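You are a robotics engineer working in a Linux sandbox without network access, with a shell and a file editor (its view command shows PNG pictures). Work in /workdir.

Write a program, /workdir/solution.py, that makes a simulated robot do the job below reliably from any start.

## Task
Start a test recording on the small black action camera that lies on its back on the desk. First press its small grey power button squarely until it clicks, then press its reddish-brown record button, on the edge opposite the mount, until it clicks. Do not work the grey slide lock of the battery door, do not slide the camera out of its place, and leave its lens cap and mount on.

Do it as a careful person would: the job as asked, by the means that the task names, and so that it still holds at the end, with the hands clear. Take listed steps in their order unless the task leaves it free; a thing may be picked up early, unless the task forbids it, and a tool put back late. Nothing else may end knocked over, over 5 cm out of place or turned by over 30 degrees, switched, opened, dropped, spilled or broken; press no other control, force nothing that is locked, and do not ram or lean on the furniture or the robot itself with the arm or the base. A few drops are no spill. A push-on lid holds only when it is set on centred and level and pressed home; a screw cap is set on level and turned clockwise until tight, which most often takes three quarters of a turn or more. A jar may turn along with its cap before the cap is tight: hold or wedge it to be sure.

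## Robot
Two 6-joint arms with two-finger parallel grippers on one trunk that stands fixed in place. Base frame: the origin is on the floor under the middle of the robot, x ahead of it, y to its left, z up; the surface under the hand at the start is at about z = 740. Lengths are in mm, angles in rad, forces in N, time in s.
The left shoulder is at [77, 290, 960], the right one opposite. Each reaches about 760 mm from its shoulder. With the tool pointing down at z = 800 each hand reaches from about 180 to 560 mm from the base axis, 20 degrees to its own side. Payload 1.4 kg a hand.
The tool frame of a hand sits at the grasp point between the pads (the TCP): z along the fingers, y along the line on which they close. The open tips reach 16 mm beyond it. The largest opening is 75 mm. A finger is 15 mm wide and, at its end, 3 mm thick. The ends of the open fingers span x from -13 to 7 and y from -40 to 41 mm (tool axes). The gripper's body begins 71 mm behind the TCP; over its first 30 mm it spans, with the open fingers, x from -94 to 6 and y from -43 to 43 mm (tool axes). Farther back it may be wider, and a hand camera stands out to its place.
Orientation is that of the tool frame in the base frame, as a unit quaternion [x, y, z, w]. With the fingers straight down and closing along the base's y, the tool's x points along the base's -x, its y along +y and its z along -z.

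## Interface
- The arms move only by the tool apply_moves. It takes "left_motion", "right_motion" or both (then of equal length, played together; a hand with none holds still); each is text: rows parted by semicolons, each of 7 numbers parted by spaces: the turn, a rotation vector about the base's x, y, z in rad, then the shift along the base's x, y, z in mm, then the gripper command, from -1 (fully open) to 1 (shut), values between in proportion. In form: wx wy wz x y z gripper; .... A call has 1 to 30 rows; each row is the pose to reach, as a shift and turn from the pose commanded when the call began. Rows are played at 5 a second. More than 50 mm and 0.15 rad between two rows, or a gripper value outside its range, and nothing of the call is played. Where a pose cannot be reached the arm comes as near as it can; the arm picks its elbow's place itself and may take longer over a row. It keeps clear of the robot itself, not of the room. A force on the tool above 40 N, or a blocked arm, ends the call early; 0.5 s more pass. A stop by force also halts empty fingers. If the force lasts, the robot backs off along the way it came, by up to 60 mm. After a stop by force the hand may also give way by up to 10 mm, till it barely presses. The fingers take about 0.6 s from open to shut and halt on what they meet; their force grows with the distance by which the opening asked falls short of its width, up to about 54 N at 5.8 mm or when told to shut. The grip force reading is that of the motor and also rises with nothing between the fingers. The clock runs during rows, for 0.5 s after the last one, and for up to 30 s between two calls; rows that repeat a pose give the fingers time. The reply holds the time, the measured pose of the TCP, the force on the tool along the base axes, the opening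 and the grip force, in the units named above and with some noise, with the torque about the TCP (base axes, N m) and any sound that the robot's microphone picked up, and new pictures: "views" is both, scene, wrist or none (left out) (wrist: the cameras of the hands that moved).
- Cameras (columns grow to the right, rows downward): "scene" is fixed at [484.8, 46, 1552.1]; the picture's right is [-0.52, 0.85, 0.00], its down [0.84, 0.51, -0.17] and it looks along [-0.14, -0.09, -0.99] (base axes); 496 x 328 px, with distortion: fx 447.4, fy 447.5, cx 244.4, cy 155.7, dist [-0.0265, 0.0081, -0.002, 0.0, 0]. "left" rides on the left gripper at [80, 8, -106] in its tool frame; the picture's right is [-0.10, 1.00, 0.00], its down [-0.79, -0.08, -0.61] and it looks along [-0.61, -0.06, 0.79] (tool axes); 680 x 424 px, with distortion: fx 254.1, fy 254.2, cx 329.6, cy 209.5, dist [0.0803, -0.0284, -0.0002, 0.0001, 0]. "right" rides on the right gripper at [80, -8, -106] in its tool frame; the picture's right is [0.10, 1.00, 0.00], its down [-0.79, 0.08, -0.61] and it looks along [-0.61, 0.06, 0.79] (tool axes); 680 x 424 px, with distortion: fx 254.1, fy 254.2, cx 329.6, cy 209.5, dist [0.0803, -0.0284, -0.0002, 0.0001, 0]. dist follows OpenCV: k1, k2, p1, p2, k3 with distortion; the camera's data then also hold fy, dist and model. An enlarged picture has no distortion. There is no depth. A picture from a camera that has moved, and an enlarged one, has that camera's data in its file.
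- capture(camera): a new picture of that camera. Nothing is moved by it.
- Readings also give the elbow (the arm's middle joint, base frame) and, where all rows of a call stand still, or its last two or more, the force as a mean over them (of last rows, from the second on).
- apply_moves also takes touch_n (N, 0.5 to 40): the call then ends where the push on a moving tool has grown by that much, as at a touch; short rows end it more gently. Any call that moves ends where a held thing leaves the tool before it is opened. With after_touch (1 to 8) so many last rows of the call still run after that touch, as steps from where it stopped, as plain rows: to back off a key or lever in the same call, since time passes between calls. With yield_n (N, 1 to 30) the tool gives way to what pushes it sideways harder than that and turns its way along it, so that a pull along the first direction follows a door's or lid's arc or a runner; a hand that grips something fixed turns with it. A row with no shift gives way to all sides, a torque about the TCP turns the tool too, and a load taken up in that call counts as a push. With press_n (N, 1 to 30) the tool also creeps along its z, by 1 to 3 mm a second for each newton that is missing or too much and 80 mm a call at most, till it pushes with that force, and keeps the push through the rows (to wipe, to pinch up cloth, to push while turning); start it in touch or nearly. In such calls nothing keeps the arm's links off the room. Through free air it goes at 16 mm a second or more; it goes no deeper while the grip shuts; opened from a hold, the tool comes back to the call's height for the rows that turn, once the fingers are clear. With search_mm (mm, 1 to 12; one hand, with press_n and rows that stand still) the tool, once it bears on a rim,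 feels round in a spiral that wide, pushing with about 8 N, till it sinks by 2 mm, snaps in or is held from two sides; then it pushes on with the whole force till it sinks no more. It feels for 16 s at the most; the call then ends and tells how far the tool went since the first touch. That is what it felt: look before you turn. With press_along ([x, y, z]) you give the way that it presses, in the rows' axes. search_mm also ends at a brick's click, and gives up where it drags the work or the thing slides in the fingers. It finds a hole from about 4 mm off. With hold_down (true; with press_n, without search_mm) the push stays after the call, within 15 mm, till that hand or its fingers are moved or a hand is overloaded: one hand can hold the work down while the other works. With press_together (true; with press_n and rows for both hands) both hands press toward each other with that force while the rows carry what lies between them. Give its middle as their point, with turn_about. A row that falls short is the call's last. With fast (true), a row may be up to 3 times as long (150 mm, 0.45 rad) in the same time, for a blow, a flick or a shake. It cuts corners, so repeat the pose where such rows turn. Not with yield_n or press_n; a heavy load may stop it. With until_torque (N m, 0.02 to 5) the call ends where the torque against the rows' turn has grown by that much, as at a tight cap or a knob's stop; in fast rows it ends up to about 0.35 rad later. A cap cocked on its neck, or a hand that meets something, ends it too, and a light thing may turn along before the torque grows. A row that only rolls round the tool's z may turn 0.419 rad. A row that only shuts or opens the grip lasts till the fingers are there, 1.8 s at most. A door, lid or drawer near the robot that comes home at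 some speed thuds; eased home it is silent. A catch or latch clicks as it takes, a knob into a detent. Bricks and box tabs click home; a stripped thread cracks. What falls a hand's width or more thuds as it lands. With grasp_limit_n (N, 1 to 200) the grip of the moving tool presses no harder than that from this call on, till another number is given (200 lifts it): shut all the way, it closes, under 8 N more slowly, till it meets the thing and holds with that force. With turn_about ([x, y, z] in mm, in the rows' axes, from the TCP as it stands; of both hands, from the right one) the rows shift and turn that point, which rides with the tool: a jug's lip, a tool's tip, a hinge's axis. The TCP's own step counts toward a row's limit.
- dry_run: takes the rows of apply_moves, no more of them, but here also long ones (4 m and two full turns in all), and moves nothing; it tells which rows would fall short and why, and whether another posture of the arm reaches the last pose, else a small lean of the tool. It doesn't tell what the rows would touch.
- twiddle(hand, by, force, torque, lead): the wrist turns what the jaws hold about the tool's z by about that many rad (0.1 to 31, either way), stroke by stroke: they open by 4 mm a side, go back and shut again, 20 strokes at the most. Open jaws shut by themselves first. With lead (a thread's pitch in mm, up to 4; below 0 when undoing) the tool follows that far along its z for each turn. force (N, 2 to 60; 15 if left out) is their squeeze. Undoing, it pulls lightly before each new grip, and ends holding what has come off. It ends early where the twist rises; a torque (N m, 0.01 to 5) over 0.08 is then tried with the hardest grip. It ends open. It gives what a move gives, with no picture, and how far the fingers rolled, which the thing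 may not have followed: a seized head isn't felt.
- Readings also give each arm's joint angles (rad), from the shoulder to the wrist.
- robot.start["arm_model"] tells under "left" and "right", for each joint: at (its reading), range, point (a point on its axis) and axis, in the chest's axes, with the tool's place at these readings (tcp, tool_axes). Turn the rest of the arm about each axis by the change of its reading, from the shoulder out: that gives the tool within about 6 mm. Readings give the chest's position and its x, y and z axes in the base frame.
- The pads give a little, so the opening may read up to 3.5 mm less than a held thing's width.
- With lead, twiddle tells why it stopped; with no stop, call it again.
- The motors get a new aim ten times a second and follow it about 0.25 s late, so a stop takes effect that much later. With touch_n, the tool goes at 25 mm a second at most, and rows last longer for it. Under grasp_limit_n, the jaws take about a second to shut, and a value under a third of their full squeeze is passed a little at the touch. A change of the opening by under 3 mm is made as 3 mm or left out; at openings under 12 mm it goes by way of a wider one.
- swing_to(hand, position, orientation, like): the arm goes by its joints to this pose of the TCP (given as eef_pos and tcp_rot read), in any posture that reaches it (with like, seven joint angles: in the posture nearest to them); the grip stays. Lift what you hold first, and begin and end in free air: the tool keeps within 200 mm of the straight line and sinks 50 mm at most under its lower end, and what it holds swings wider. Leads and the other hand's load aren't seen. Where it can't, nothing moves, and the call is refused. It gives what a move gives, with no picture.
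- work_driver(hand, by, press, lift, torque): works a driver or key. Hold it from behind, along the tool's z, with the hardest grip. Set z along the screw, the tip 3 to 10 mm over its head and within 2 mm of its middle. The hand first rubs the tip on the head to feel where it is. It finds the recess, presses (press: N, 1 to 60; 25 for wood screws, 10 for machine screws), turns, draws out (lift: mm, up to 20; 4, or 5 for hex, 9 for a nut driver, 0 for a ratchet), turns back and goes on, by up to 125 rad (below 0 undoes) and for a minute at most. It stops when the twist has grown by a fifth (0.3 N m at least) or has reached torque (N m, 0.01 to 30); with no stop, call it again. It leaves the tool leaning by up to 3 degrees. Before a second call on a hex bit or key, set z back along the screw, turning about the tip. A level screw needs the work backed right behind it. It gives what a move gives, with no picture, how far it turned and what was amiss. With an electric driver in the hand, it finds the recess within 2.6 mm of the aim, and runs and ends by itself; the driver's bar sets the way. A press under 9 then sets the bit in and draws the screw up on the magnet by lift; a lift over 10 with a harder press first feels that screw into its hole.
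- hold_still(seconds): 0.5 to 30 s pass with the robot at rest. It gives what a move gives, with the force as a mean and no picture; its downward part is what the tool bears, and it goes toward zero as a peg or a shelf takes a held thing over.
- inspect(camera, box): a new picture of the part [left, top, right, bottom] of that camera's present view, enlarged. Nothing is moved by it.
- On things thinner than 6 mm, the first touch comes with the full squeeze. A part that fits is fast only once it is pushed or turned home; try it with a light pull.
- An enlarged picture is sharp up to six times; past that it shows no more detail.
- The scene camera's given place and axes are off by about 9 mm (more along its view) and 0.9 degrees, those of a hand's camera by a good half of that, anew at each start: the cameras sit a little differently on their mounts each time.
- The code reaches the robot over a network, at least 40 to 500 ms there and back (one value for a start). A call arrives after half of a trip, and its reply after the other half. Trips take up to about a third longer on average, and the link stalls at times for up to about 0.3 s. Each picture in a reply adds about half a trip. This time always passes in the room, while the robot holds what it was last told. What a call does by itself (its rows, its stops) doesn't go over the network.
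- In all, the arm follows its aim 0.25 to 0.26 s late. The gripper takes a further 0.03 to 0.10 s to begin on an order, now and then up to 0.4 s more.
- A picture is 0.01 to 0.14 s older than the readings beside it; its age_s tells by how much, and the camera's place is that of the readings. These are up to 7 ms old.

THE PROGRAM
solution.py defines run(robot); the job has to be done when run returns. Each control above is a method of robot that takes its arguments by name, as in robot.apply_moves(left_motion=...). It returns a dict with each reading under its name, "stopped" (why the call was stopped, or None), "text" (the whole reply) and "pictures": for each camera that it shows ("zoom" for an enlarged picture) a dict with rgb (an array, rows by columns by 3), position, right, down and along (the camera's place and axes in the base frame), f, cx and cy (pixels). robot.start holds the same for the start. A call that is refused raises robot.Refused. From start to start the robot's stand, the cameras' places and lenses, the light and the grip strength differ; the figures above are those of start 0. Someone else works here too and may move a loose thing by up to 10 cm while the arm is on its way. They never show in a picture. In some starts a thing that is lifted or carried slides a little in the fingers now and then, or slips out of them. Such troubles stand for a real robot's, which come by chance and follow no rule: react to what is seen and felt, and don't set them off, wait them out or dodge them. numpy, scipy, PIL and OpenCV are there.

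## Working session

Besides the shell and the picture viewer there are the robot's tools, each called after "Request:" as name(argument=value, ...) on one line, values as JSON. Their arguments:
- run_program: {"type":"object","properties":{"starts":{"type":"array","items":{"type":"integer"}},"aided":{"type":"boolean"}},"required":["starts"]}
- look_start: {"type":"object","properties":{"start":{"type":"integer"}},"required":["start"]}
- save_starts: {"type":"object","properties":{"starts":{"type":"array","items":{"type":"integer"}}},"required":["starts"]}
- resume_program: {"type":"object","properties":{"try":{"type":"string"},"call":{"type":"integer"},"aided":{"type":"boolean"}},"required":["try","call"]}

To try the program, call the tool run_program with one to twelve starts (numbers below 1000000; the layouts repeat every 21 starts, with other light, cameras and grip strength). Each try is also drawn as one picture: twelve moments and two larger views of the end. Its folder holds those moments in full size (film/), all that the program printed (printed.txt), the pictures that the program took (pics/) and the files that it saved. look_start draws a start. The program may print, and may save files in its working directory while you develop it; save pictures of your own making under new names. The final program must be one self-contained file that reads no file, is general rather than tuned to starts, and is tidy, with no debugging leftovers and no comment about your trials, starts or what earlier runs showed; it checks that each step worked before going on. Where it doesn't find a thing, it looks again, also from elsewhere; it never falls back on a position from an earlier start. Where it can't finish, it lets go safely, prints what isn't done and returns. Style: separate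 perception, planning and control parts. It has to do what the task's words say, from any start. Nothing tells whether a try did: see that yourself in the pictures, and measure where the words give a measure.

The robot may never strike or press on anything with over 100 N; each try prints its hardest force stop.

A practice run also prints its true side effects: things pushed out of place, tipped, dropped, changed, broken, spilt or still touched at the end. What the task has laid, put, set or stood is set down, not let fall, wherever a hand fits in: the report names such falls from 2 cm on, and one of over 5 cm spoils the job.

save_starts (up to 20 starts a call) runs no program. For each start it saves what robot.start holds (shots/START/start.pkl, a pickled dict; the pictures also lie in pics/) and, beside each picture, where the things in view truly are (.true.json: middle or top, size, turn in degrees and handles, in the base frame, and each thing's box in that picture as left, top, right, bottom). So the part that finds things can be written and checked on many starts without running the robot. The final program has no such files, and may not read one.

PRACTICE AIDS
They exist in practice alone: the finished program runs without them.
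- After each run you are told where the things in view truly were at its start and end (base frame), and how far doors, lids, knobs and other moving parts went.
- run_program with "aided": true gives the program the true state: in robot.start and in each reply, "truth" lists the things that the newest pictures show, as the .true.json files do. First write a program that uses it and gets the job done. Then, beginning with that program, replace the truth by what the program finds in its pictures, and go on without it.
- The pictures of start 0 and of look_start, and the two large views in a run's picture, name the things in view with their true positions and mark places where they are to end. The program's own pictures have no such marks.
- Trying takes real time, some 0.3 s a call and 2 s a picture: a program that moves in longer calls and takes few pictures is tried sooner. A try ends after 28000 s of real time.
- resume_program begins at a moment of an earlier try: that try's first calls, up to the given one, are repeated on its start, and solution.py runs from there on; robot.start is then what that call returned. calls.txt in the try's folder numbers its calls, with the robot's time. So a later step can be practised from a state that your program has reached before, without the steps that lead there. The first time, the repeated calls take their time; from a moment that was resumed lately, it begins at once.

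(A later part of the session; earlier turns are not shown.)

View /workdir/pics/m0.png

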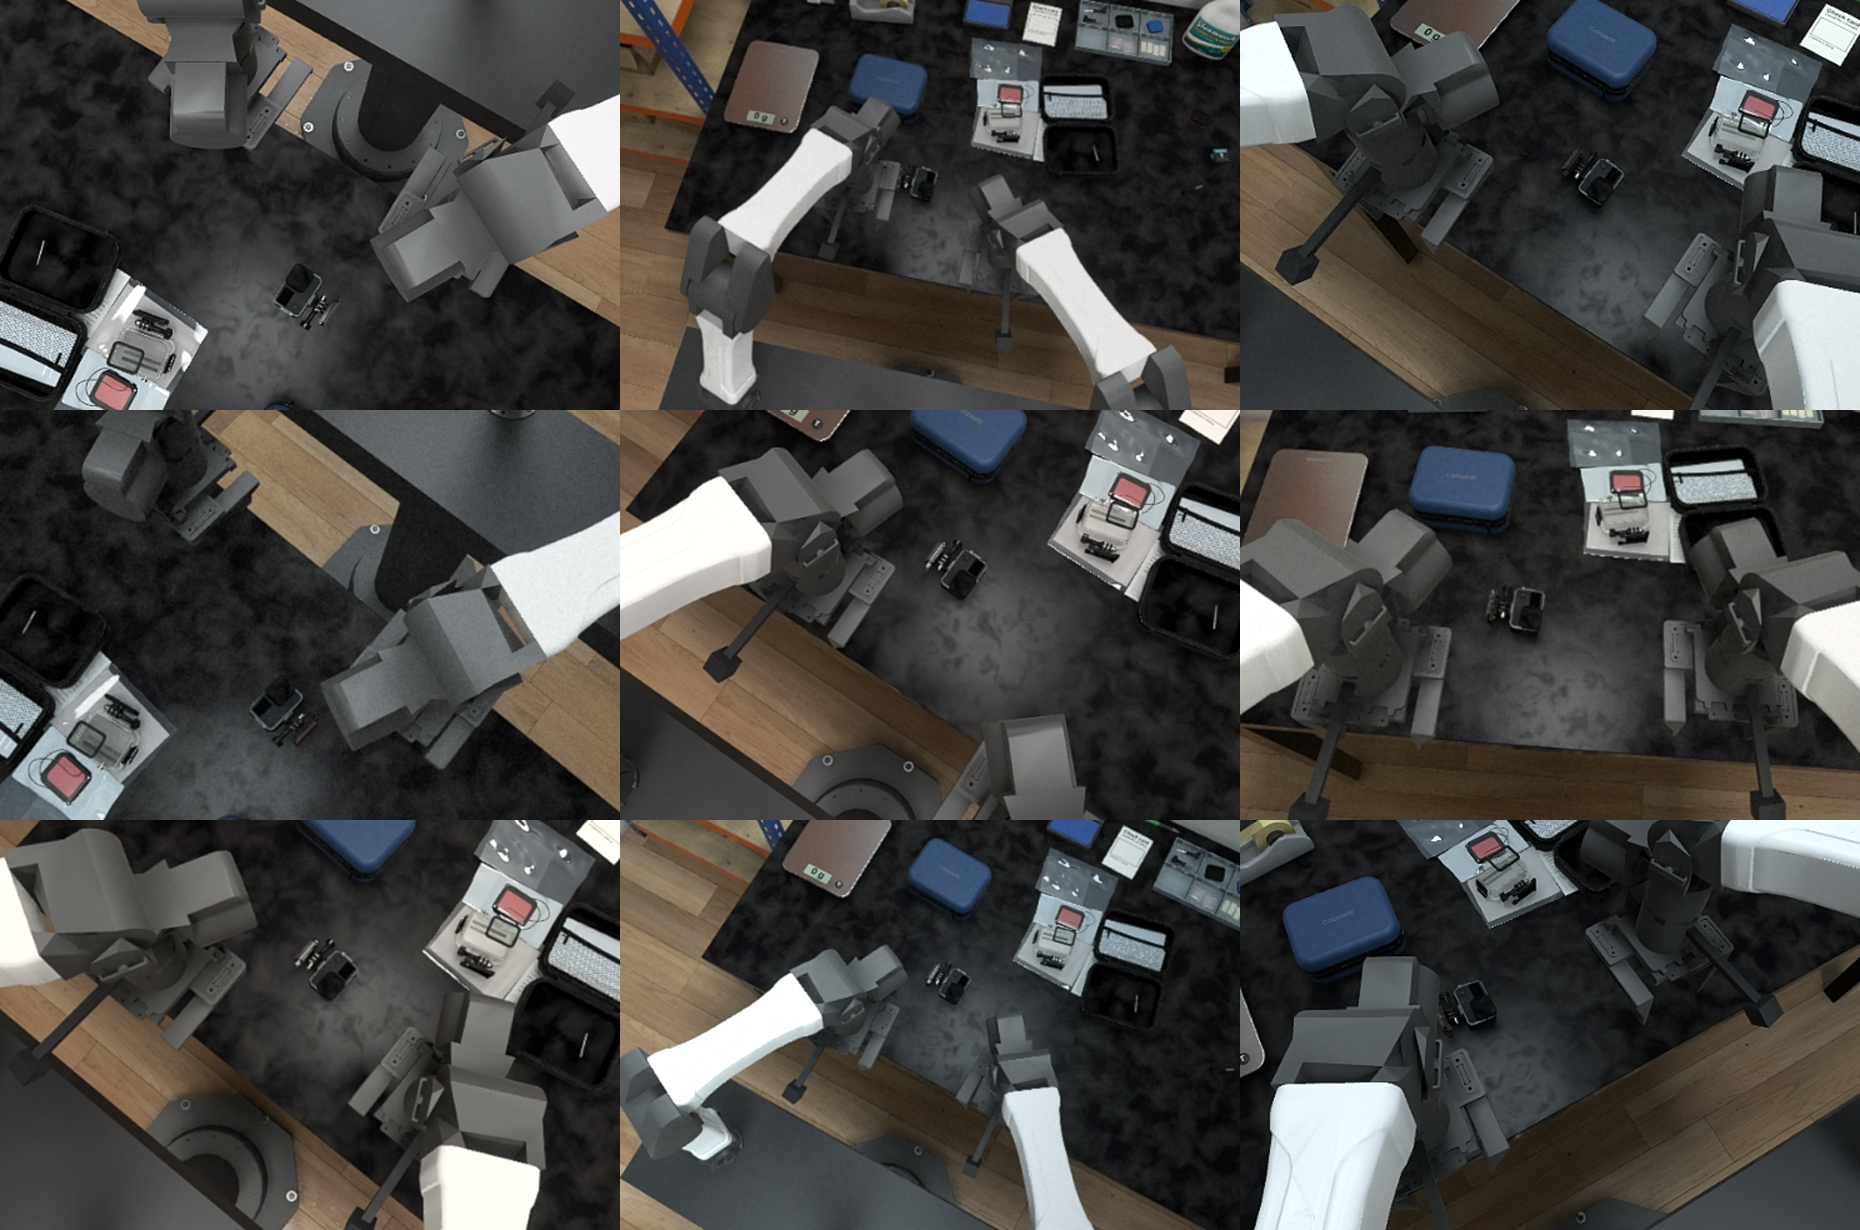

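View /workdir/pics/m1.png

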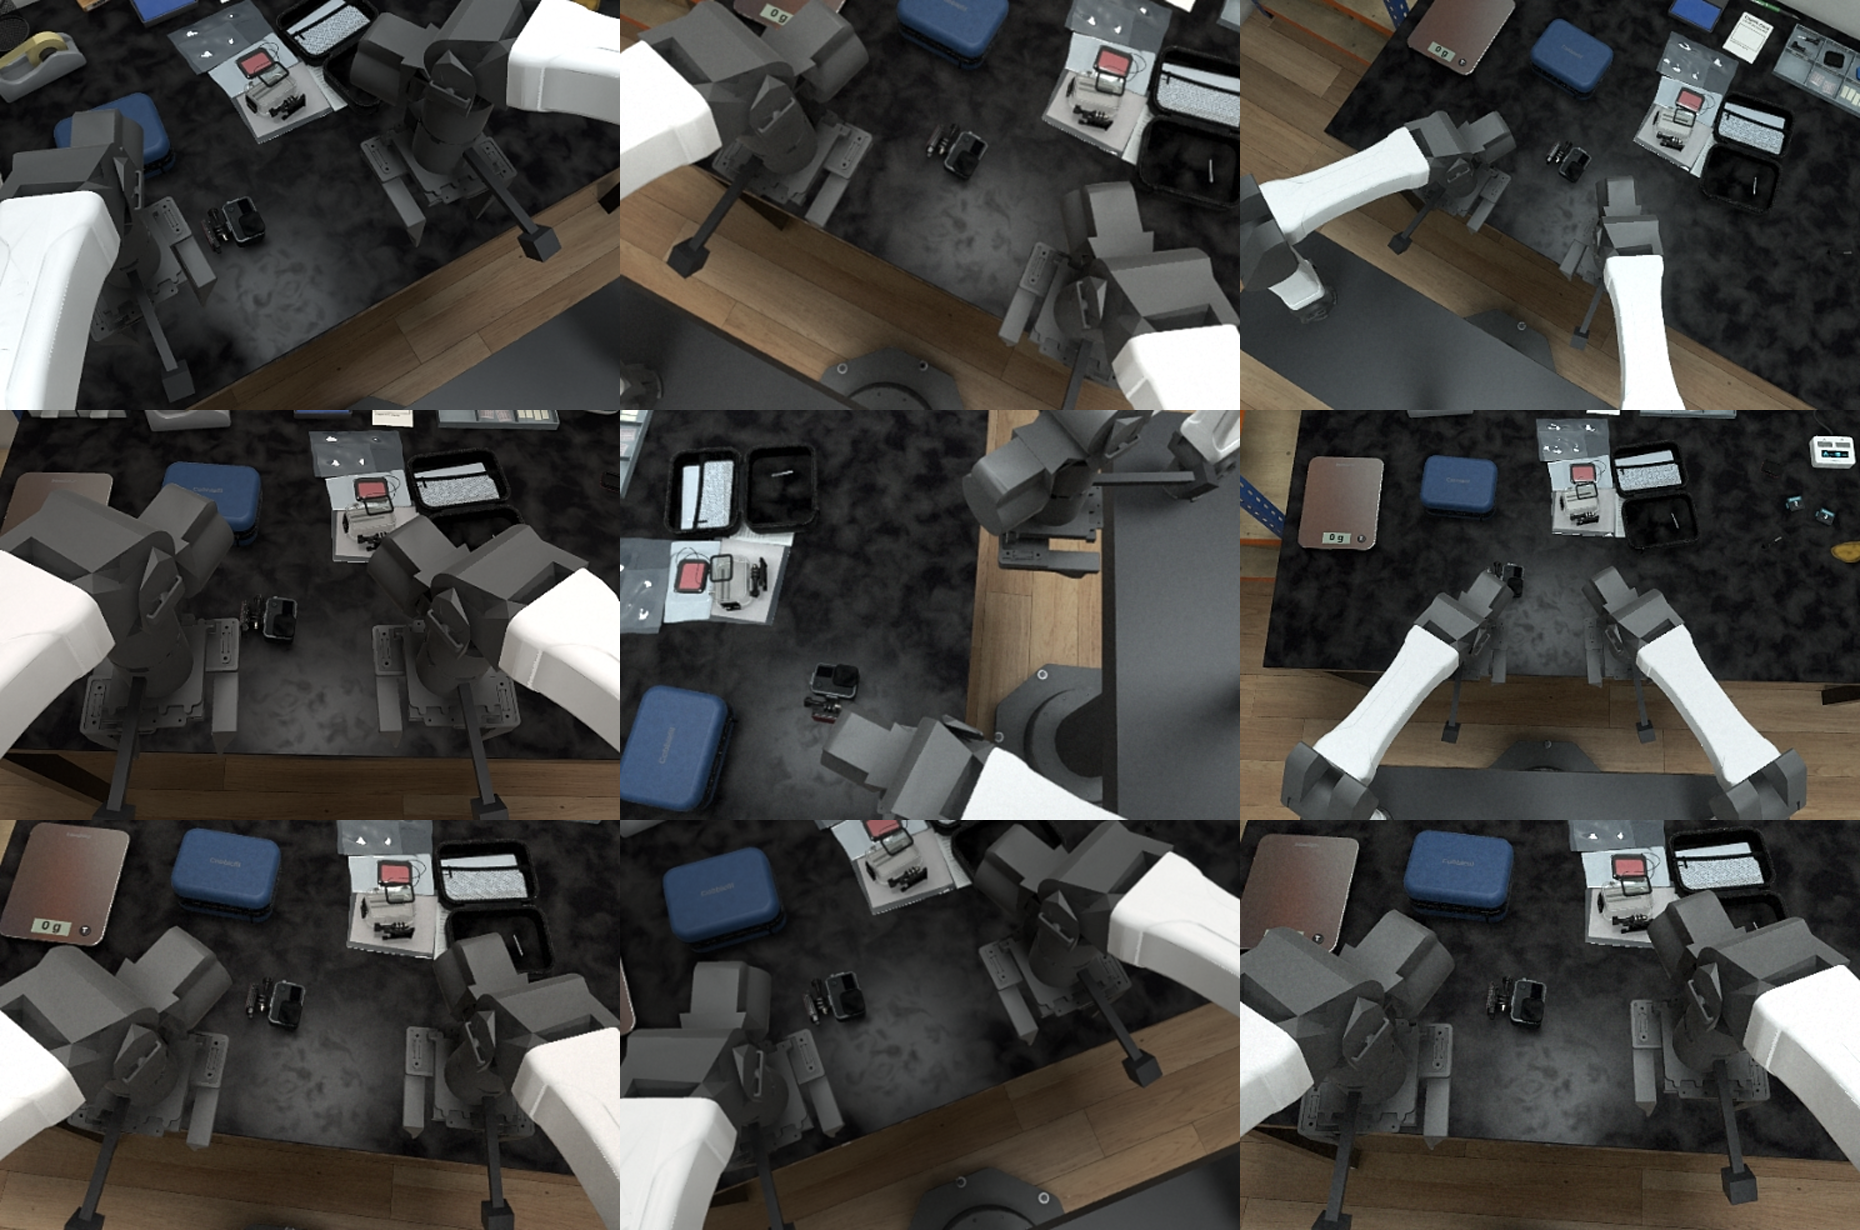

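```bash
cd /workdir; python3 -c "
import json
for c in ['scene','left','right']:
  for t in json.load(open(f'shots/3/pics/000_{c}.true.json'))['things']:
    if 'record' in t['name'] or c=='left': print(c,t)
"
cat > solution.py <<'E'
import numpy as np, pickle
from scipy.spatial.transform import Rotation as Rot

def run(robot):
    st = robot.start
    cmd = {h: [np.array(st[h+'_eef_pos']), Rot.from_quat(st[h+'_tcp_rot'])] for h in ('left','right')}
    grip = {'left':-1,'right':-1}
    def move(h, p, R, g=None, **kw):
        p0,R0 = cmd[h]
        if g is not None: grip[h]=g
        d = np.array(p)-p0; w=(R*R0.inv()).as_rotvec()
        n = int(max(np.linalg.norm(d)/30, np.linalg.norm(w)/0.12))+1
        rows=[list(w*k/n)+list(d*k/n)+[grip[h]] for k in range(1,n+1)]
        rows+= [rows[-1]]*2
        r = robot.apply_moves(**{h+'_motion':';'.join(' '.join('%.4f'%v for v in x) for x in rows)}, **kw)
        cmd[h]=[np.array(p,float),R]
        print(h,p,'->',r['text'])
        return r
    T = {t['name']:t for t in st['truth']} if isinstance(st['truth'],list) else st['truth']
    print(st['truth'])
    c = np.array([499,34,757.])
    down = Rot.from_quat([0,1,0,0])
    def look(h,box=None):
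        r=robot.capture(camera=h)
        p=r['pictures'][h]
        q=c-p['position']; u=p['cx']+p['f']*(q@p['right'])/(q@p['along']); v=p['cy']+p['f']*(q@p['down'])/(q@p['along'])
        s=p['f']*75/(q@p['along'])
        z=robot.inspect(camera=h,box=[int(max(0,u-s)),int(max(0,v-s*.75)),int(min(679,u+s)),int(min(423,v+s*.75))])
        print({k:(v if k!='rgb' else v.shape) for k,v in z['pictures']['zoom'].items()})
        print(z['text'])
    move('right',[480,-10,850],down); look('right')
    move('right',[499,34,815],down); look('right')
    move('right',[499,34,815],Rot.from_rotvec([0,0,0.8])*down); look('right')
    move('right',[499,34,815],Rot.from_rotvec([0,0,1.57])*down); look('right')
    move('right',[499,34,815],Rot.from_rotvec([0,0,1.57])*down,g=1); look('right')
    move('right',[499,0,815],Rot.from_rotvec([0,0,1.57])*down,g=1); look('right')
    move('right',[350,-150,900],down,g=-1)
    move('left',[499,34,830],down); look('left')
    move('left',[499,34,830],Rot.from_rotvec([0,0,-1.57])*down); look('left')
    move('left',[350,200,900],down,g=-1)
    p=st['pictures']['scene']
    q=c-p['position']; u=p['cx']+p['f']*(q@p['right'])/(q@p['along']); v=p['cy']+p['f']*(q@p['down'])/(q@p['along'])
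    z=robot.inspect(camera='scene',box=[int(u-45),int(v-35),int(u+45),int(v+35)])
    print({k:(v if k!='rgb' else v.shape) for k,v in z['pictures']['zoom'].items()})
E
```

```text
scene {'name': 'camera record button', 'centre': [515.0, 9.0, 752.0], 'handles': [[515.0, 8.0, 752.0]], 'moves': 'slides', 'axis': [0.05, 1.0, 0.07], 'now': -0.0, 'shut_open': [0.0, 1.0]}
left {'name': 'camera power button', 'centre': [520.0, 42.0, 768.0], 'handles': [[520.0, 42.0, 769.0]], 'moves': 'slides', 'axis': [0.0, 0.07, -1.0], 'now': -0.0, 'shut_open': [0.0, 1.0]}
left {'name': 'camera record button', 'centre': [515.0, 9.0, 752.0], 'handles': [[515.0, 8.0, 752.0]], 'moves': 'slides', 'axis': [0.05, 1.0, 0.07], 'now': -0.0, 'shut_open': [0.0, 1.0]}
left {'name': 'fitted adhesive base', 'centre': [502.0, 88.0, 758.0], 'size': [44.0, 11.0, 36.0], 'yaw': -6.0, 'tilt': 4, 'foot_top_z': [739.0, 776.0], 'box': [274, 197, 289, 234]}
left {'name': 'mount buckle', 'centre': [503.0, 81.0, 757.0], 'handles': [[501.0, 83.0, 767.0]], 'moves': 'turns', 'axis': [1.0, -0.05, 0.0], 'pivot': [501.0, 69.0, 757.0], 'now': 0.0, 'shut_open': [0.0, 50.0], 'box': [261, 194, 280, 235]}
left {'name': 'black lens cap', 'centre': [483.0, 26.0, 771.0], 'size': [36.0, 33.0, 7.0], 'yaw': -3.0, 'tilt': 4, 'foot_top_z': [766.0, 776.0], 'box': [213, 202, 234, 222]}
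left {'name': 'tilting camera mount', 'centre': [501.0, 66.0, 756.0], 'size': [22.0, 20.0, 16.0], 'yaw': -3.0, 'tilt': 4, 'foot_top_z': [748.0, 765.0], 'box': [255, 206, 272, 225]}
left {'name': 'action camera', 'centre': [499.0, 34.0, 757.0], 'size': [66.0, 48.0, 31.0], 'yaw': -3.0, 'tilt': 4, 'foot_top_z': [740.0, 774.0], 'box': [217, 191, 264, 239]}
left {'name': 'mount thumb screw', 'centre': [524.0, 68.0, 757.0], 'handles': [[536.0, 67.0, 757.0]], 'moves': 'turns', 'axis': [1.0, -0.05, 0.0], 'pivot': [501.0, 69.0, 757.0], 'now': 0.0, 'shut_open': [0.0, 180.0], 'box': [263, 205, 278, 241]}
left {'name': 'camera battery door', 'centre': [533.0, 31.0, 754.0], 'handles': [[534.0, 31.0, 762.0]], 'moves': 'turns', 'axis': [0.05, 1.0, 0.07], 'pivot': [533.0, 32.0, 745.0], 'now': 0.2, 'shut_open': [0.0, 90.0]}
left {'name': 'black storage case zip', 'centre': [570.0, -245.0, 767.0], 'handles': [[569.0, -245.0, 760.0]], 'moves': 'slides', 'axis': [0.18, -0.98, 0.0], 'now': 0.0, 'shut_open': [104.0, 0.0], 'box': [57, 265, 74, 281]}
left {'name': 'blue storage case zip', 'centre': [635.0, 107.0, 766.0], 'handles': [[634.0, 107.0, 760.0]], 'moves': 'slides', 'axis': [-0.07, -1.0, 0.0], 'now': 104.0, 'shut_open': [104.0, 0.0], 'box': [306, 273, 310, 288]}
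left {'name': 'housing buckle', 'centre': [645.0, -131.0, 757.0], 'handles': [[642.0, -130.0, 767.0]], 'moves': 'turns', 'axis': [0.21, -0.98, 0.0], 'pivot': [655.0, -127.0, 757.0], 'now': 0.0, 'shut_open': [0.0, -50.0]}
left {'name': 'parcel scale tare button', 'centre': [584.0, 365.0, 759.0], 'handles': [[584.0, 365.0, 761.0]], 'moves': 'slides', 'axis': [0.0, 0.0, -1.0], 'now': -0.0, 'shut_open': [0.0, 2.0], 'box': [468, 240, 480, 249]}
left {'name': 'housing thumb screw', 'centre': [650.0, -105.0, 757.0], 'handles': [[647.0, -93.0, 757.0]], 'moves': 'turns', 'axis': [-0.21, 0.98, 0.0], 'pivot': [655.0, -127.0, 757.0], 'now': 0.0, 'shut_open': [0.0, 180.0]}
left {'name': 'black storage case', 'centre': [643.0, -284.0, 758.0], 'size': [160.0, 123.0, 36.0], 'yaw': -80.0, 'tilt': 0, 'foot_top_z': [740.0, 776.0], 'box': [-3, 264, 136, 334]}
left {'name': 'blue storage case lid', 'centre': [704.0, 154.0, 799.0], 'handles': [[644.0, 158.0, 782.0]], 'moves': 'turns', 'axis': [0.07, 1.0, 0.0], 'pivot': [765.0, 150.0, 776.0], 'now': -0.0, 'shut_open': [0.0, 180.0], 'box': [290, 286, 390, 346]}
right {'name': 'camera record button', 'centre': [515.0, 9.0, 752.0], 'handles': [[515.0, 8.0, 752.0]], 'moves': 'slides', 'axis': [0.05, 1.0, 0.07], 'now': -0.0, 'shut_open': [0.0, 1.0], 'box': [435, 218, 441, 229]}
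```

Request:
run_program(starts=[0], aided=true)

```text
start 0: the program ran to its end; ended at 23 s after 27 calls; force stops 0; side effects: none; picture: runs/004_start0/film.png
truly, at the start (base frame, mm): camera power button middle [520.0, 42.0, 768.0], slid to -0.0 (shut 0.0, open 1.0); black lens cap middle [483.0, 26.0, 771.0], turned -3.0 degrees; fitted adhesive base middle [502.0, 88.0, 758.0], turned -6.0 degrees; mount buckle middle [503.0, 81.0, 757.0], turned to 0.0 degrees (shut 0.0, open 50.0); tilting camera mount middle [501.0, 66.0, 756.0], turned -3.0 degrees; action camera middle [499.0, 34.0, 757.0], turned -3.0 degrees; mount thumb screw middle [524.0, 68.0, 757.0], turned to 0.0 degrees (shut 0.0, open 180.0); camera battery door middle [533.0, 31.0, 754.0], turned to 0.2 degrees (shut 0.0, open 90.0); black storage case zip middle [570.0, -245.0, 767.0], slid to 0.0 (shut 104.0, open 0.0); blue storage case zip middle [635.0, 107.0, 766.0], slid to 104.0 (shut 104.0, open 0.0); housing buckle middle [645.0, -131.0, 757.0], turned to 0.0 degrees (shut 0.0, open -50.0); parcel scale tare button middle [584.0, 365.0, 759.0], slid to -0.0 (shut 0.0, open 2.0); housing thumb screw middle [650.0, -105.0, 757.0], turned to 0.0 degrees (shut 0.0, open 180.0); blue storage case lid middle [704.0, 154.0, 799.0], turned to -0.0 degrees (shut 0.0, open 180.0); black storage case middle [643.0, -284.0, 758.0], turned -80.0 degrees; clear dive housing middle [682.0, -112.0, 764.0], turned -78.0 degrees
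truly, at the end (base frame, mm): camera power button middle [520.0, 42.0, 768.0], slid to -0.0 (shut 0.0, open 1.0); camera record button middle [515.0, 9.0, 752.0], slid to -0.0 (shut 0.0, open 1.0); fitted adhesive base middle [502.0, 88.0, 758.0], turned -6.0 degrees; mount buckle middle [503.0, 81.0, 757.0], turned to 0.0 degrees (shut 0.0, open 50.0); tilting camera mount middle [501.0, 66.0, 756.0], turned -3.0 degrees; black lens cap middle [483.0, 26.0, 771.0], turned -3.0 degrees; mount thumb screw middle [524.0, 68.0, 757.0], turned to 0.0 degrees (shut 0.0, open 180.0); action camera middle [499.0, 34.0, 757.0], turned -3.0 degrees; battery door slide lock middle [533.0, 41.0, 766.0], slid to 0.0 (shut 0.0, open 5.0); camera battery door middle [533.0, 31.0, 754.0], turned to 0.2 degrees (shut 0.0, open 90.0); black storage case zip middle [570.0, -245.0, 767.0], slid to 0.0 (shut 104.0, open 0.0); blue storage case zip middle [635.0, 107.0, 766.0], slid to 104.0 (shut 104.0, open 0.0); housing buckle middle [645.0, -131.0, 757.0], turned to 0.0 degrees (shut 0.0, open -50.0); black storage case middle [643.0, -284.0, 758.0], turned -80.0 degrees; blue storage case lid middle [704.0, 154.0, 799.0], turned to -0.0 degrees (shut 0.0, open 180.0); housing thumb screw middle [650.0, -105.0, 757.0], turned to 0.0 degrees (shut 0.0, open 180.0)
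truly, parts that move: camera power button slides from 0 (shut) to 1 (open) mm: -0 at the start, -0 to -0 on the way, -0 at the end; mount buckle turns from 0 (shut) to 50 (open) degrees: 0 at the start, 0 to 0 on the way, 0 at the end; mount thumb screw turns from 0 (shut) to 180 (open) degrees: 0 at the start, 0 to 0 on the way, 0 at the end; camera battery door turns from 0 (shut) to 90 (open) degrees: 0.2 at the start, 0.2 to 0.2 on the way, 0.2 at the end; black storage case zip slides from 104 (shut) to 0 (open) mm: 0 at the start, 0 to 0 on the way, 0 at the end; blue storage case zip slides from 104 (shut) to 0 (open) mm: 104 at the start, 104 to 104 on the way, 104 at the end; housing buckle turns from 0 (shut) to -50 (open) degrees: 0 at the start, 0 to 0 on the way, 0 at the end; parcel scale tare button slides from 0 (shut) to 2 (open) mm: -0 at the start, -0 to -0 on the way, -0 at the end
([ 0.687 , -0.0889, -0.7212]), 'f': 783.0, 'cx': 353.7, 'cy': 455.4, 'age_s': 0.028, 'rgb': (423, 680, 3)}
3.08 times; it has an f, cx and cy of its own
left [499, 34, 830] -> time: 18.6
left_eef_pos: [488.7, 41.8, 847.1]
left_tcp_rot: [0.133, 0.99, -0.017, 0.047]
left_contact_force: [0.8, -0.7, -2.3]
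left_torque: [-0.27, -0.48, 0.05]
left_width: 74.9
left_finger_force: 0.1
left_joint angles: [0.522, 1.276, 0.0, 0.321, 1.445, 1.574, 0.255]
left_elbow: [295.9, 164.1, 1037.0]
left hand out of reach, approached as far as the arm can: row 3 (row 3: joint 4 at its end (1 is at the shoulder); short by 3.0 mm and 0.052 rad)
right_eef_pos: [300.1, -208.0, 953.8]
right_tcp_rot: [0.25, 0.968, 0.004, 0.007]
right_contact_force: [3.1, 1.3, 0.7]
right_torque: [0.0, -0.01, 0.07]
right_width: 74.9
right_finger_force: 0.2
right_joint angles: [0.248, 0.049, 0.0, 1.878, 1.199, 1.571, 0.754]
right_elbow: [92.0, -291.9, 1224.0]
left joints allow a turn about the tool's z of: [2.269, -1.745]
chest position: [-0.0, -0.1, 959.9]
chest axes: [[1.0, 0.0, 0.0], [0.0, 1.0, 0.0], [0.0, 0.0, 1.0]]
{'position': array([405.5,  74.7, 944.7]), 'right': array([ 0.357 ,  0.934 , -0.0113]), 'down': array([ 0.6813, -0.252 ,  0.6873]), 'along': array([ 0.6391, -0.253 , -0.7263]), 'f': 796.3, 'cx': 351.0, 'cy': 421.8, 'age_s': 0.05, 'rgb': (423, 680, 3)}
3.13 times; it has an f, cx and cy of its own
left [350, 200, 900] -> time: 22.7
left_eef_pos: [318.1, 213.9, 918.2]
left_tcp_rot: [-0.597, 0.802, 0.004, 0.004]
left_contact_force: [4.1, -1.2, 0.6]
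left_mean force: [4.14, -0.96, 0.73]
left_torque: [0.01, 0.0, -0.07]
left_width: 74.9
left_finger_force: 0.1
left_joint angles: [0.169, 0.04, 0.0, 2.03, 1.072, 1.583, 1.447]
left_elbow: [90.0, 295.0, 1224.1]
right_eef_pos: [300.0, -208.1, 953.8]
right_tcp_rot: [0.25, 0.968, 0.004, 0.007]
right_contact_force: [4.2, 0.8, 1.3]
right_mean force: [2.84, 1.07, 1.02]
right_torque: [0.0, -0.03, 0.05]
right_width: 74.9
right_finger_force: 0.1
right_joint angles: [0.248, 0.049, 0.0, 1.878, 1.199, 1.571, 0.754]
right_elbow: [92.0, -291.9, 1224.0]
left joints allow a turn about the tool's z of: [3.665, -0.524]
chest position: [-0.0, -0.1, 959.9]
chest axes: [[1.0, 0.0, 0.0], [0.0, 1.0, 0.0], [0.0, 0.0, 1.0]]
{'position': array([ 484.8,   46. , 1552.1]), 'right': array([-0.5202,  0.8541,  0.    ]), 'down': array([ 0.8418,  0.5127, -0.169 ]), 'along': array([-0.1443, -0.0879, -0.9856]), 'f': 2060.1, 'cx': 295.9, 'cy': -204.1, 'age_s': 0.079, 'rgb': (324, 496, 3)}
```

```bash
cd /workdir; cat runs/004_start0/calls.txt | cut -c1-200; ls runs/004_start0/ runs/004_start0/pics; grep -v "^\[{" runs/004_start0/printed.txt | cut -c1-260 | grep -E "eef_pos|tcp_rot|->|reach|joint angles|allow"
```

```text
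1 2.2 s apply_moves
2 2.4 s capture
3 2.5 s inspect
4 3.4 s apply_moves
5 3.5 s capture
6 3.6 s inspect
7 4.8 s apply_moves
8 4.9 s capture
9 5.0 s inspect
10 7.5 s apply_moves
11 7.5 s capture
12 7.7 s inspect
13 9.3 s apply_moves
14 9.4 s capture
15 9.5 s inspect
16 10.9 s apply_moves
17 11.0 s capture
18 11.1 s inspect
19 14.9 s apply_moves
20 17.2 s apply_moves
21 17.3 s capture
22 17.4 s inspect
23 18.6 s apply_moves
24 18.7 s capture
25 18.9 s inspect
26 22.7 s apply_moves
27 22.8 s inspect
runs/004_start0/:
calls.txt
film
film.png
pics
printed.txt
solution.py

runs/004_start0/pics:
000_left.json
000_left.png
000_right.json
000_right.png
000_scene.json
000_scene.png
002_right.json
002_right.png
003_zoom.json
003_zoom.png
005_right.json
005_right.png
006_zoom.json
006_zoom.png
008_right.json
008_right.png
009_zoom.json
009_zoom.png
012_right.json
012_right.png
013_zoom.json
013_zoom.png
015_right.json
015_right.png
016_zoom.json
016_zoom.png
019_right.json
019_right.png
020_zoom.json
020_zoom.png
024_left.json
024_left.png
025_zoom.json
025_zoom.png
027_left.json
027_left.png
028_zoom.json
028_zoom.png
031_zoom.json
031_zoom.png
right [480, -10, 850] -> time: 2.2
left_eef_pos: [309.1, 130.2, 969.0]
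left_tcp_rot: [0.001, 1.0, -0.001, 0.006]
left_joint angles: [0.527, 0.246, 0.0, 1.59, 1.295, 1.576, 0.525]
right_eef_pos: [449.0, -31.4, 881.2]
right_tcp_rot: [-0.002, 1.0, 0.001, 0.007]
right_joint angles: [0.557, 1.14, 0.0, 0.464, 1.525, 1.576, 0.553]
right hand out of reach, approached as far as the arm can: row 8 (row 8: joint 4 at its end (1 is at the shoulder); short by 19.0 mm and 0.0 rad)
right joints allow a turn about the tool's z of: [1.396, 0.0]
right [499, 34, 815] -> time: 3.4
left_eef_pos: [309.1, 130.3, 969.0]
left_tcp_rot: [0.001, 1.0, -0.001, 0.006]
left_joint angles: [0.527, 0.246, 0.0, 1.59, 1.295, 1.576, 0.525]
right_eef_pos: [450.3, -25.1, 866.1]
right_tcp_rot: [0.002, 1.0, 0.001, 0.002]
right_joint angles: [0.565, 1.187, 0.0, 0.435, 1.515, 1.573, 0.569]
right hand out of reach, approached as far as the arm can: row 1 (row 1: joint 4 at its end (1 is at the shoulder); short by 22.0 mm and 0.0 rad)
right joints allow a turn about the tool's z of: [1.396, 0.0]
right [499, 34, 815] -> time: 4.8
left_eef_pos: [309.1, 130.2, 969.0]
left_tcp_rot: [0.001, 1.0, -0.001, 0.006]
left_joint angles: [0.527, 0.246, 0.0, 1.59, 1.295, 1.576, 0.525]
right_eef_pos: [447.7, -28.5, 867.2]
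right_tcp_rot: [-0.137, 0.99, 0.002, 0.005]
right_joint angles: [0.583, 1.19, 0.0, 0.421, 1.518, 1.573, 0.307]
right hand out of reach, approached as far as the arm can: row 3 (row 3: joint 4 at its end (1 is at the shoulder); short by 2.0 mm and 0.052 rad)
right joints allow a turn about the tool's z of: [1.745, -2.443]
right [499, 34, 815] -> time: 7.5
left_eef_pos: [309.1, 130.2, 969.0]
left_tcp_rot: [0.001, 1.0, -0.001, 0.006]
left_joint angles: [0.527, 0.246, 0.0, 1.59, 1.295, 1.576, 0.525]
right_eef_pos: [447.8, -29.0, 867.3]
right_tcp_rot: [-0.499, 0.867, 0.006, 0.004]
right_joint angles: [0.642, 1.171, 0.0, 0.461, 1.503, 1.559, -0.401]
right joints allow a turn about the tool's z of: [0.175, -1.571]
right [499, 34, 815] -> time: 9.3
left_eef_pos: [309.1, 130.2, 969.0]
left_tcp_rot: [0.001, 1.0, -0.001, 0.006]
left_joint angles: [0.527, 0.246, 0.0, 1.59, 1.295, 1.576, 0.525]
right_eef_pos: [445.5, -29.2, 863.4]
right_tcp_rot: [-0.5, 0.866, 0.005, -0.003]
right_joint angles: [0.644, 1.178, 0.0, 0.463, 1.504, 1.559, -0.401]
right joints allow a turn about the tool's z of: [0.175, -1.571]
right [499, 0, 815] -> time: 10.9
left_eef_pos: [309.1, 130.2, 969.0]
left_tcp_rot: [0.001, 1.0, -0.001, 0.006]
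left_joint angles: [0.527, 0.246, 0.0, 1.59, 1.295, 1.576, 0.525]
right_eef_pos: [445.8, -60.7, 865.5]
right_tcp_rot: [-0.502, 0.865, 0.005, -0.001]
right_joint angles: [0.593, 0.993, 0.0, 0.812, 1.337, 1.56, -0.456]
right joints allow a turn about the tool's z of: [2.618, -1.571]
right [350, -150, 900] -> time: 14.9
left_eef_pos: [309.1, 130.2, 969.0]
left_tcp_rot: [0.001, 1.0, -0.001, 0.006]
left_joint angles: [0.527, 0.246, 0.0, 1.59, 1.295, 1.576, 0.525]
right_eef_pos: [300.3, -207.9, 953.9]
right_tcp_rot: [0.25, 0.968, 0.004, 0.007]
right_joint angles: [0.248, 0.049, 0.0, 1.878, 1.199, 1.571, 0.754]
right joints allow a turn about the tool's z of: [1.222, -2.967]
left [499, 34, 830] -> time: 17.2
left_eef_pos: [496.6, 40.4, 850.9]
left_tcp_rot: [-0.003, 0.998, -0.022, 0.053]
left_joint angles: [0.499, 1.276, 0.0, 0.305, 1.445, 1.581, 0.504]
left hand out of reach, approached as far as the arm can: row 8 (row 8: joint 4 at its end (1 is at the shoulder); short by 10.0 mm and 0.0 rad)
right_eef_pos: [300.2, -208.0, 953.8]
right_tcp_rot: [0.25, 0.968, 0.004, 0.007]
right_joint angles: [0.248, 0.049, 0.0, 1.878, 1.199, 1.571, 0.754]
left joints allow a turn about the tool's z of: [0.0, -1.571]
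left [499, 34, 830] -> time: 18.6
left_eef_pos: [488.7, 41.8, 847.1]
left_tcp_rot: [0.133, 0.99, -0.017, 0.047]
left_joint angles: [0.522, 1.276, 0.0, 0.321, 1.445, 1.574, 0.255]
left hand out of reach, approached as far as the arm can: row 3 (row 3: joint 4 at its end (1 is at the shoulder); short by 3.0 mm and 0.052 rad)
right_eef_pos: [300.1, -208.0, 953.8]
right_tcp_rot: [0.25, 0.968, 0.004, 0.007]
right_joint angles: [0.248, 0.049, 0.0, 1.878, 1.199, 1.571, 0.754]
left joints allow a turn about the tool's z of: [2.269, -1.745]
left [350, 200, 900] -> time: 22.7
left_eef_pos: [318.1, 213.9, 918.2]
left_tcp_rot: [-0.597, 0.802, 0.004, 0.004]
left_joint angles: [0.169, 0.04, 0.0, 2.03, 1.072, 1.583, 1.447]
right_eef_pos: [300.0, -208.1, 953.8]
right_tcp_rot: [0.25, 0.968, 0.004, 0.007]
right_joint angles: [0.248, 0.049, 0.0, 1.878, 1.199, 1.571, 0.754]
left joints allow a turn about the tool's z of: [3.665, -0.524]
```

View /workdir/runs/004_start0/film.png

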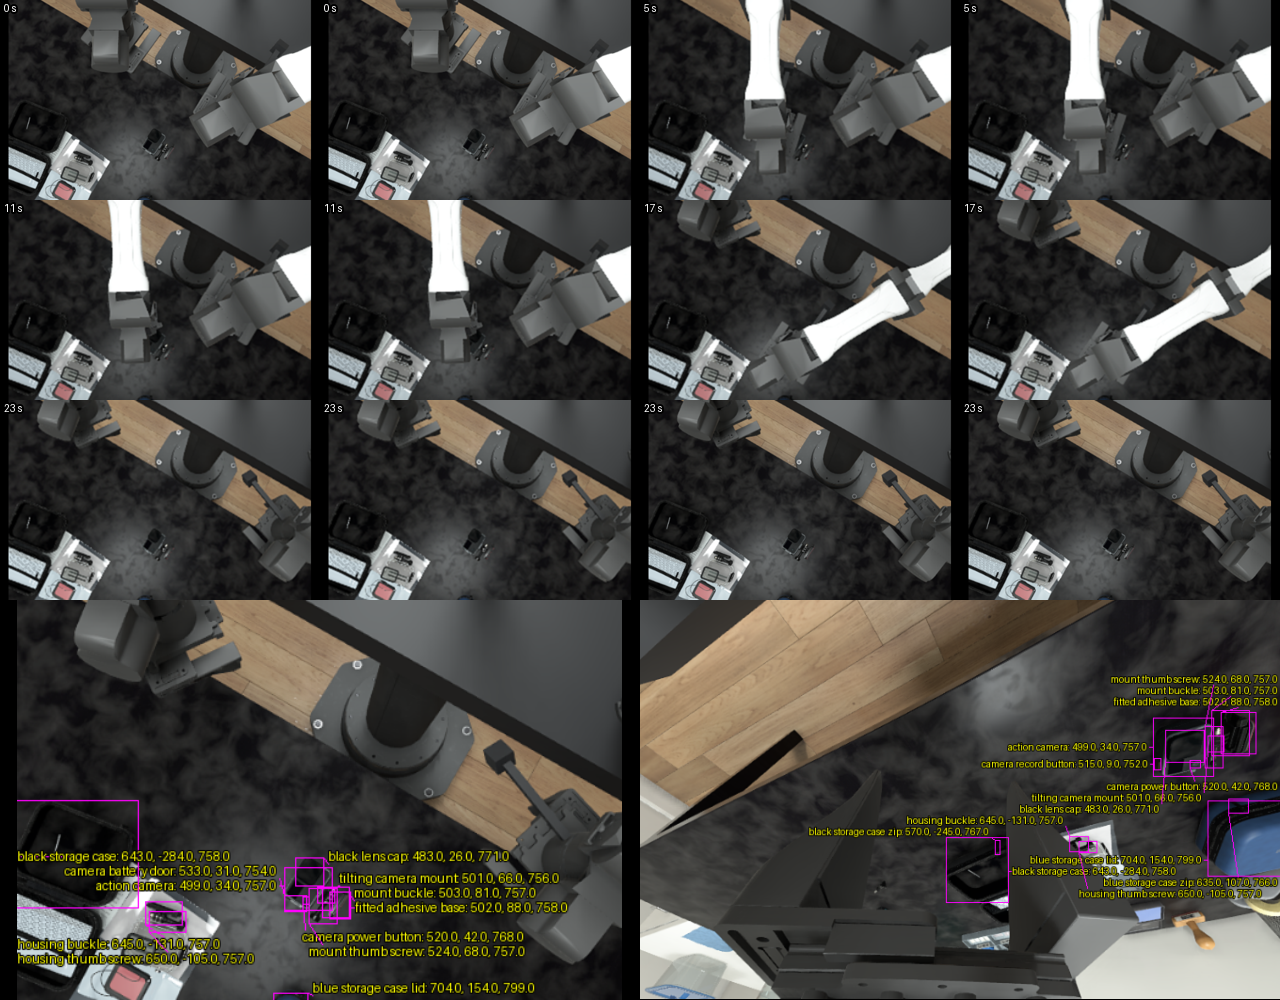

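```bash
cd /workdir; python3 -c "
import cv2,numpy as np
n=['003','006','009','013','016','020','025','028']
ims=[cv2.resize(cv2.imread(f'runs/004_start0/pics/{s}_zoom.png'),(680,424)) for s in n]
ims=[(255*(i/255.)**0.6).astype(np.uint8) for i in ims]
cv2.imwrite('pics/z.png',np.vstack([np.hstack(ims[i*2:i*2+2]) for i in range(4)]))
"
```

```text
(no output)
```

View /workdir/pics/z.png

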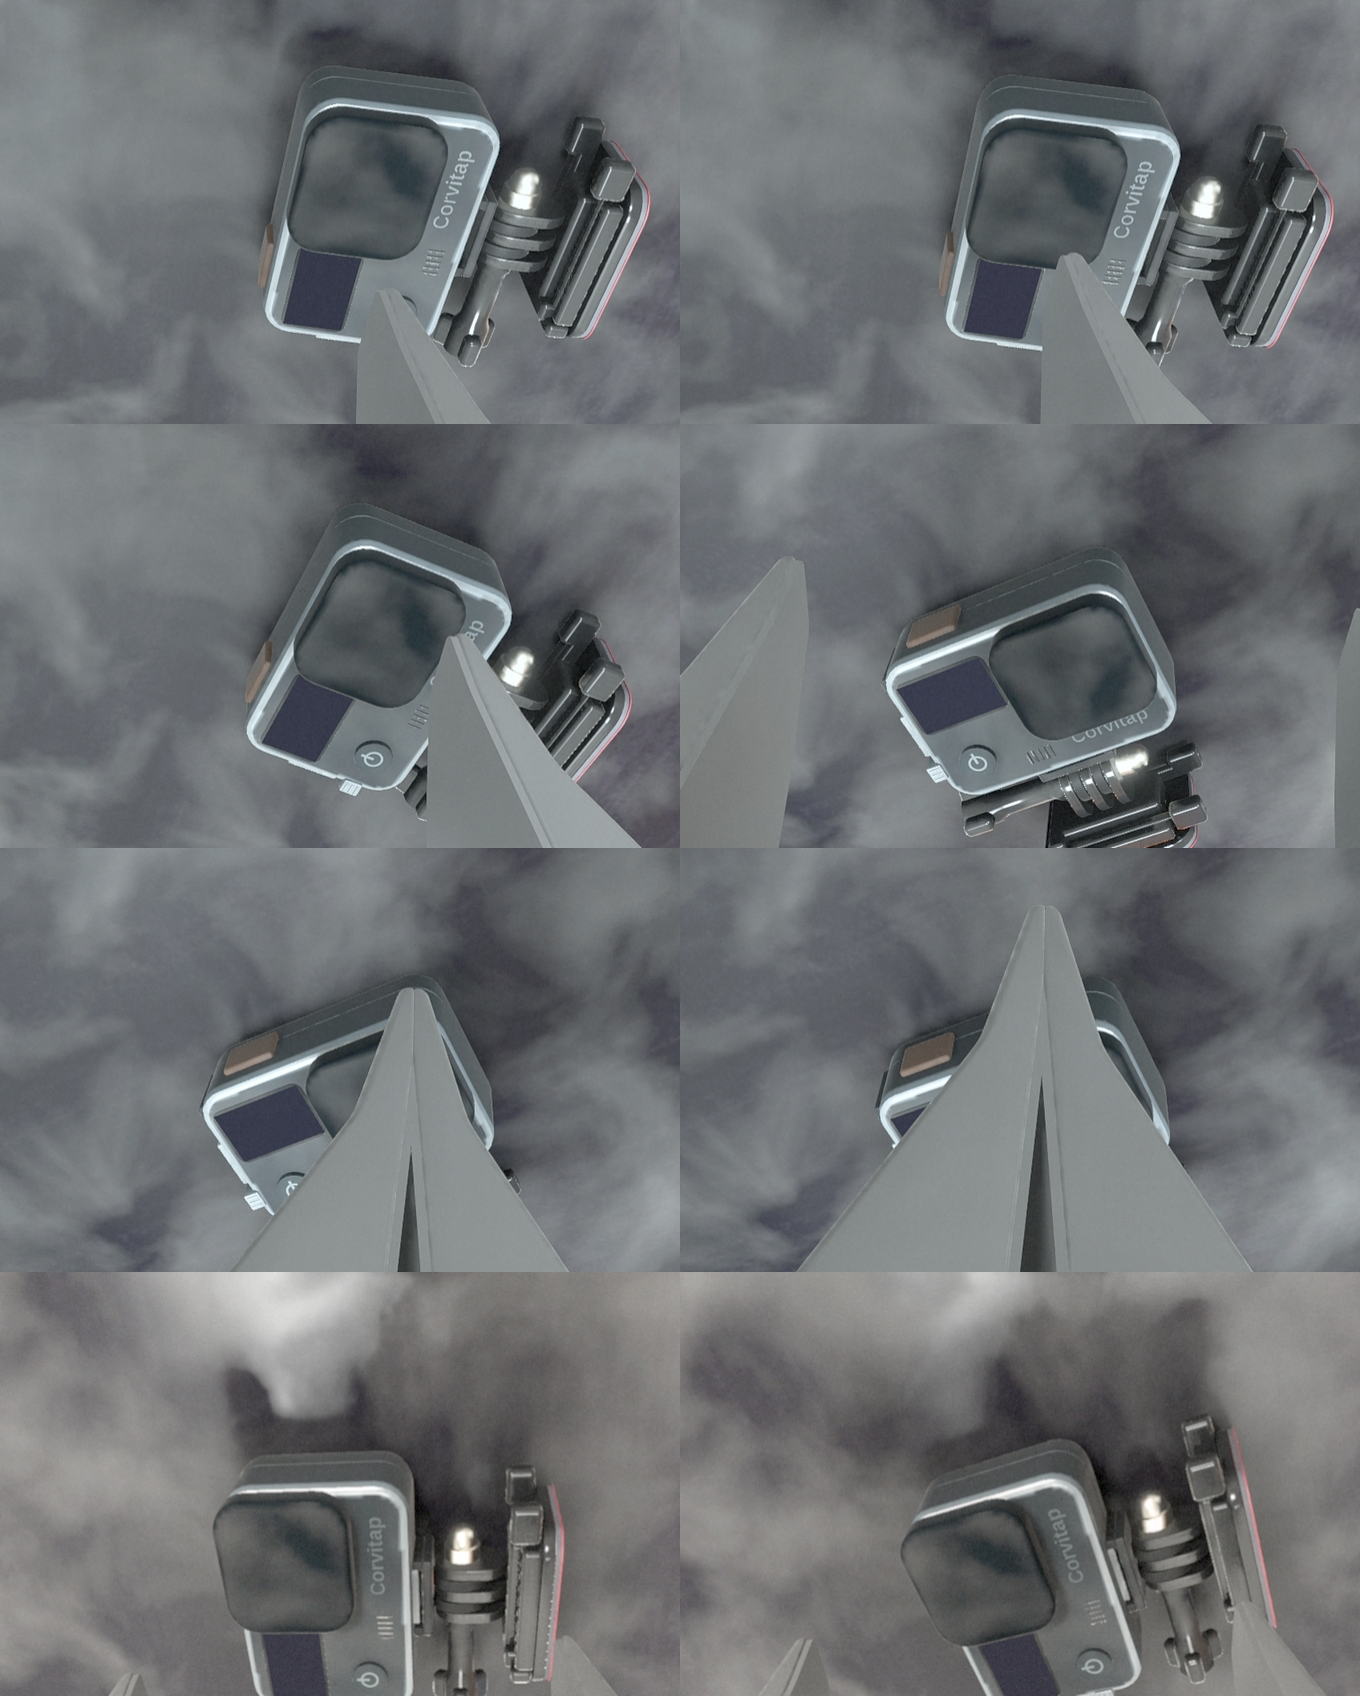

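View /workdir/runs/004_start0/pics/031_zoom.png

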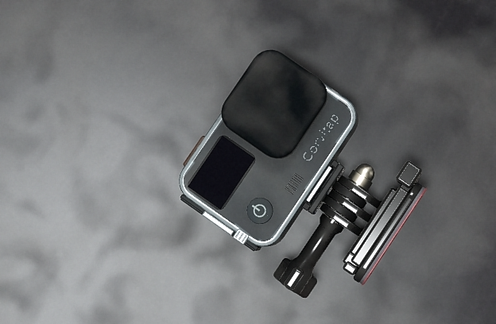

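```bash
cd /workdir; cat > kin.py <<'E'
import numpy as np, pickle
from scipy.spatial.transform import Rotation as Rot
from scipy.optimize import least_squares
class Arm:
    def __init__(s,m,chest=np.array([0,0,960.])):
        s.at=np.array(m['at']);s.rng=np.array(m['range']);s.pt=np.array(m['point'])+chest;s.ax=np.array(m['axis'])
        s.tcp=np.array(m['tcp'])+chest;s.R=np.array(m['tool_axes']).T
        s.free=[i for i in range(7) if s.rng[i,1]>s.rng[i,0]]
    def fk(s,q):
        p=s.tcp.copy();R=s.R.copy()
        for i in s.free[::-1]:
            M=Rot.from_rotvec(s.ax[i]/np.linalg.norm(s.ax[i])*(q[i]-s.at[i])).as_matrix()
            p=M@(p-s.pt[i])+s.pt[i];R=M@R
        return p,R
    def ik(s,p,R,q0=None):
        q=np.array(s.at if q0 is None else q0,float)
        def f(x):
            q[s.free]=x;pp,RR=s.fk(q)
            return np.r_[pp-p,200*Rot.from_matrix(RR@R.T).as_rotvec()]
        lo,hi=s.rng[s.free].T
        r=least_squares(f,np.clip(q[s.free],lo+1e-3,hi-1e-3),bounds=(lo,hi),xtol=1e-6,ftol=1e-6)
        q[s.free]=r.x
        return q,np.linalg.norm(r.fun)
def tool(z,y):
    z=np.array(z,float);z/=np.linalg.norm(z);y=np.array(y,float);y-=z*(y@z);y/=np.linalg.norm(y)
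    return np.c_[np.cross(y,z),y,z]
if __name__=='__main__':
    d=pickle.load(open('shots/0/start.pkl','rb'))
    L=Arm(d['arm_model']['left']);Rr=Arm(d['arm_model']['right'])
    print(L.fk([0.499, 1.276, 0.0, 0.305, 1.445, 1.581, 0.504]))
    for nm,A,sh in(('L',L,[60,300]),('R',Rr,[60,-300])):
      for P in [(520,42),(570,92),(570,42),(620,0),(650,42),(570,-50),(570,190),(420,42)]:
        dv=np.array(P)-sh;dist=np.linalg.norm(dv);dv=dv/dist
        out=[]
        for a in [0,10,20,30,40,50,60,70]:
            a_=np.radians(a);z=np.r_[dv*np.sin(a_),-np.cos(a_)]
            R=tool(z,[-dv[1],dv[0],0]);q,e=A.ik(np.r_[P,769]-16*z,R)
            out.append('%d:%s'%(a,'%.2f/%.2f'%(q[3],q[4]) if e<.5 else '-(%d)'%e))
        print(nm,P,int(dist),*out)
E
python3 kin.py
```

```text
(array([496.41538359,  39.92376693, 850.87492868]), array([[-0.99431876, -0.00312788,  0.10607691],
       [-0.00806175,  0.99890141, -0.04630695],
       [-0.10581312, -0.04683111, -0.99324229]]))
L (520, 42) 527 0:-(25) 10:0.53/1.14 20:1.13/0.66 30:1.48/0.30 40:1.74/-0.05 50:1.95/-0.40 60:2.10/-0.76 70:2.20/-1.12
L (570, 92) 550 0:-(40) 10:-(11) 20:0.90/0.78 30:1.31/0.38 40:1.60/0.02 50:1.82/-0.34 60:1.99/-0.69 70:2.09/-1.05
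L (570, 42) 571 0:-(53) 10:-(24) 20:0.57/0.94 30:1.14/0.46 40:1.47/0.08 50:1.71/-0.28 60:1.88/-0.63 70:1.99/-0.98
L (620, 0) 635 0:-(93) 10:-(64) 20:-(35) 30:-(7) 40:0.94/0.35 50:1.29/-0.06 60:1.51/-0.43 70:1.64/-0.77
L (650, 42) 643 0:-(98) 10:-(70) 20:-(41) 30:-(13) 40:0.83/0.40 50:1.22/-0.03 60:1.45/-0.40 70:1.59/-0.74
L (570, -50) 618 0:-(82) 10:-(53) 20:-(25) 30:0.52/0.77 40:1.11/0.26 50:1.41/-0.12 60:1.61/-0.48 70:1.74/-0.83
L (570, 190) 521 0:-(21) 10:0.65/1.08 20:1.18/0.64 30:1.51/0.28 40:1.77/-0.06 50:1.98/-0.41 60:2.13/-0.77 70:2.22/-1.14
L (420, 42) 442 0:1.08/1.04 10:1.43/0.71 20:1.72/0.39 30:1.96/0.08 40:2.17/-0.25 50:2.35/-0.61 60:2.48/-1.00 70:2.56/-1.41
R (520, 42) 573 0:-(54) 10:-(25) 20:0.53/0.96 30:1.13/0.47 40:1.46/0.09 50:1.70/-0.27 60:1.87/-0.63 70:1.98/-0.97
R (570, 92) 643 0:-(98) 10:-(69) 20:-(40) 30:-(12) 40:0.84/0.39 50:1.22/-0.03 60:1.45/-0.40 70:1.60/-0.74
R (570, 42) 614 0:-(79) 10:-(51) 20:-(22) 30:0.62/0.72 40:1.15/0.24 50:1.44/-0.14 60:1.64/-0.50 70:1.77/-0.84
R (620, 0) 635 0:-(93) 10:-(64) 20:-(35) 30:-(7) 40:0.94/0.35 50:1.29/-0.06 60:1.51/-0.43 70:1.64/-0.77
R (650, 42) 681 0:-(122) 10:-(94) 20:-(65) 30:-(38) 40:-(10) 50:0.83/0.17 60:1.16/-0.24 70:1.34/-0.59
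R (570, -50) 567 0:-(50) 10:-(22) 20:0.64/0.90 30:1.17/0.44 40:1.49/0.07 50:1.73/-0.29 60:1.90/-0.64 70:2.01/-0.99
R (570, 190) 707 0:-(138) 10:-(110) 20:-(82) 30:-(55) 40:-(28) 50:-(2) 60:0.91/-0.11 70:1.13/-0.48
R (420, 42) 496 0:-(5) 10:0.99/0.92 20:1.38/0.55 30:1.67/0.21 40:1.91/-0.13 50:2.10/-0.48 60:2.25/-0.84 70:2.33/-1.22
```

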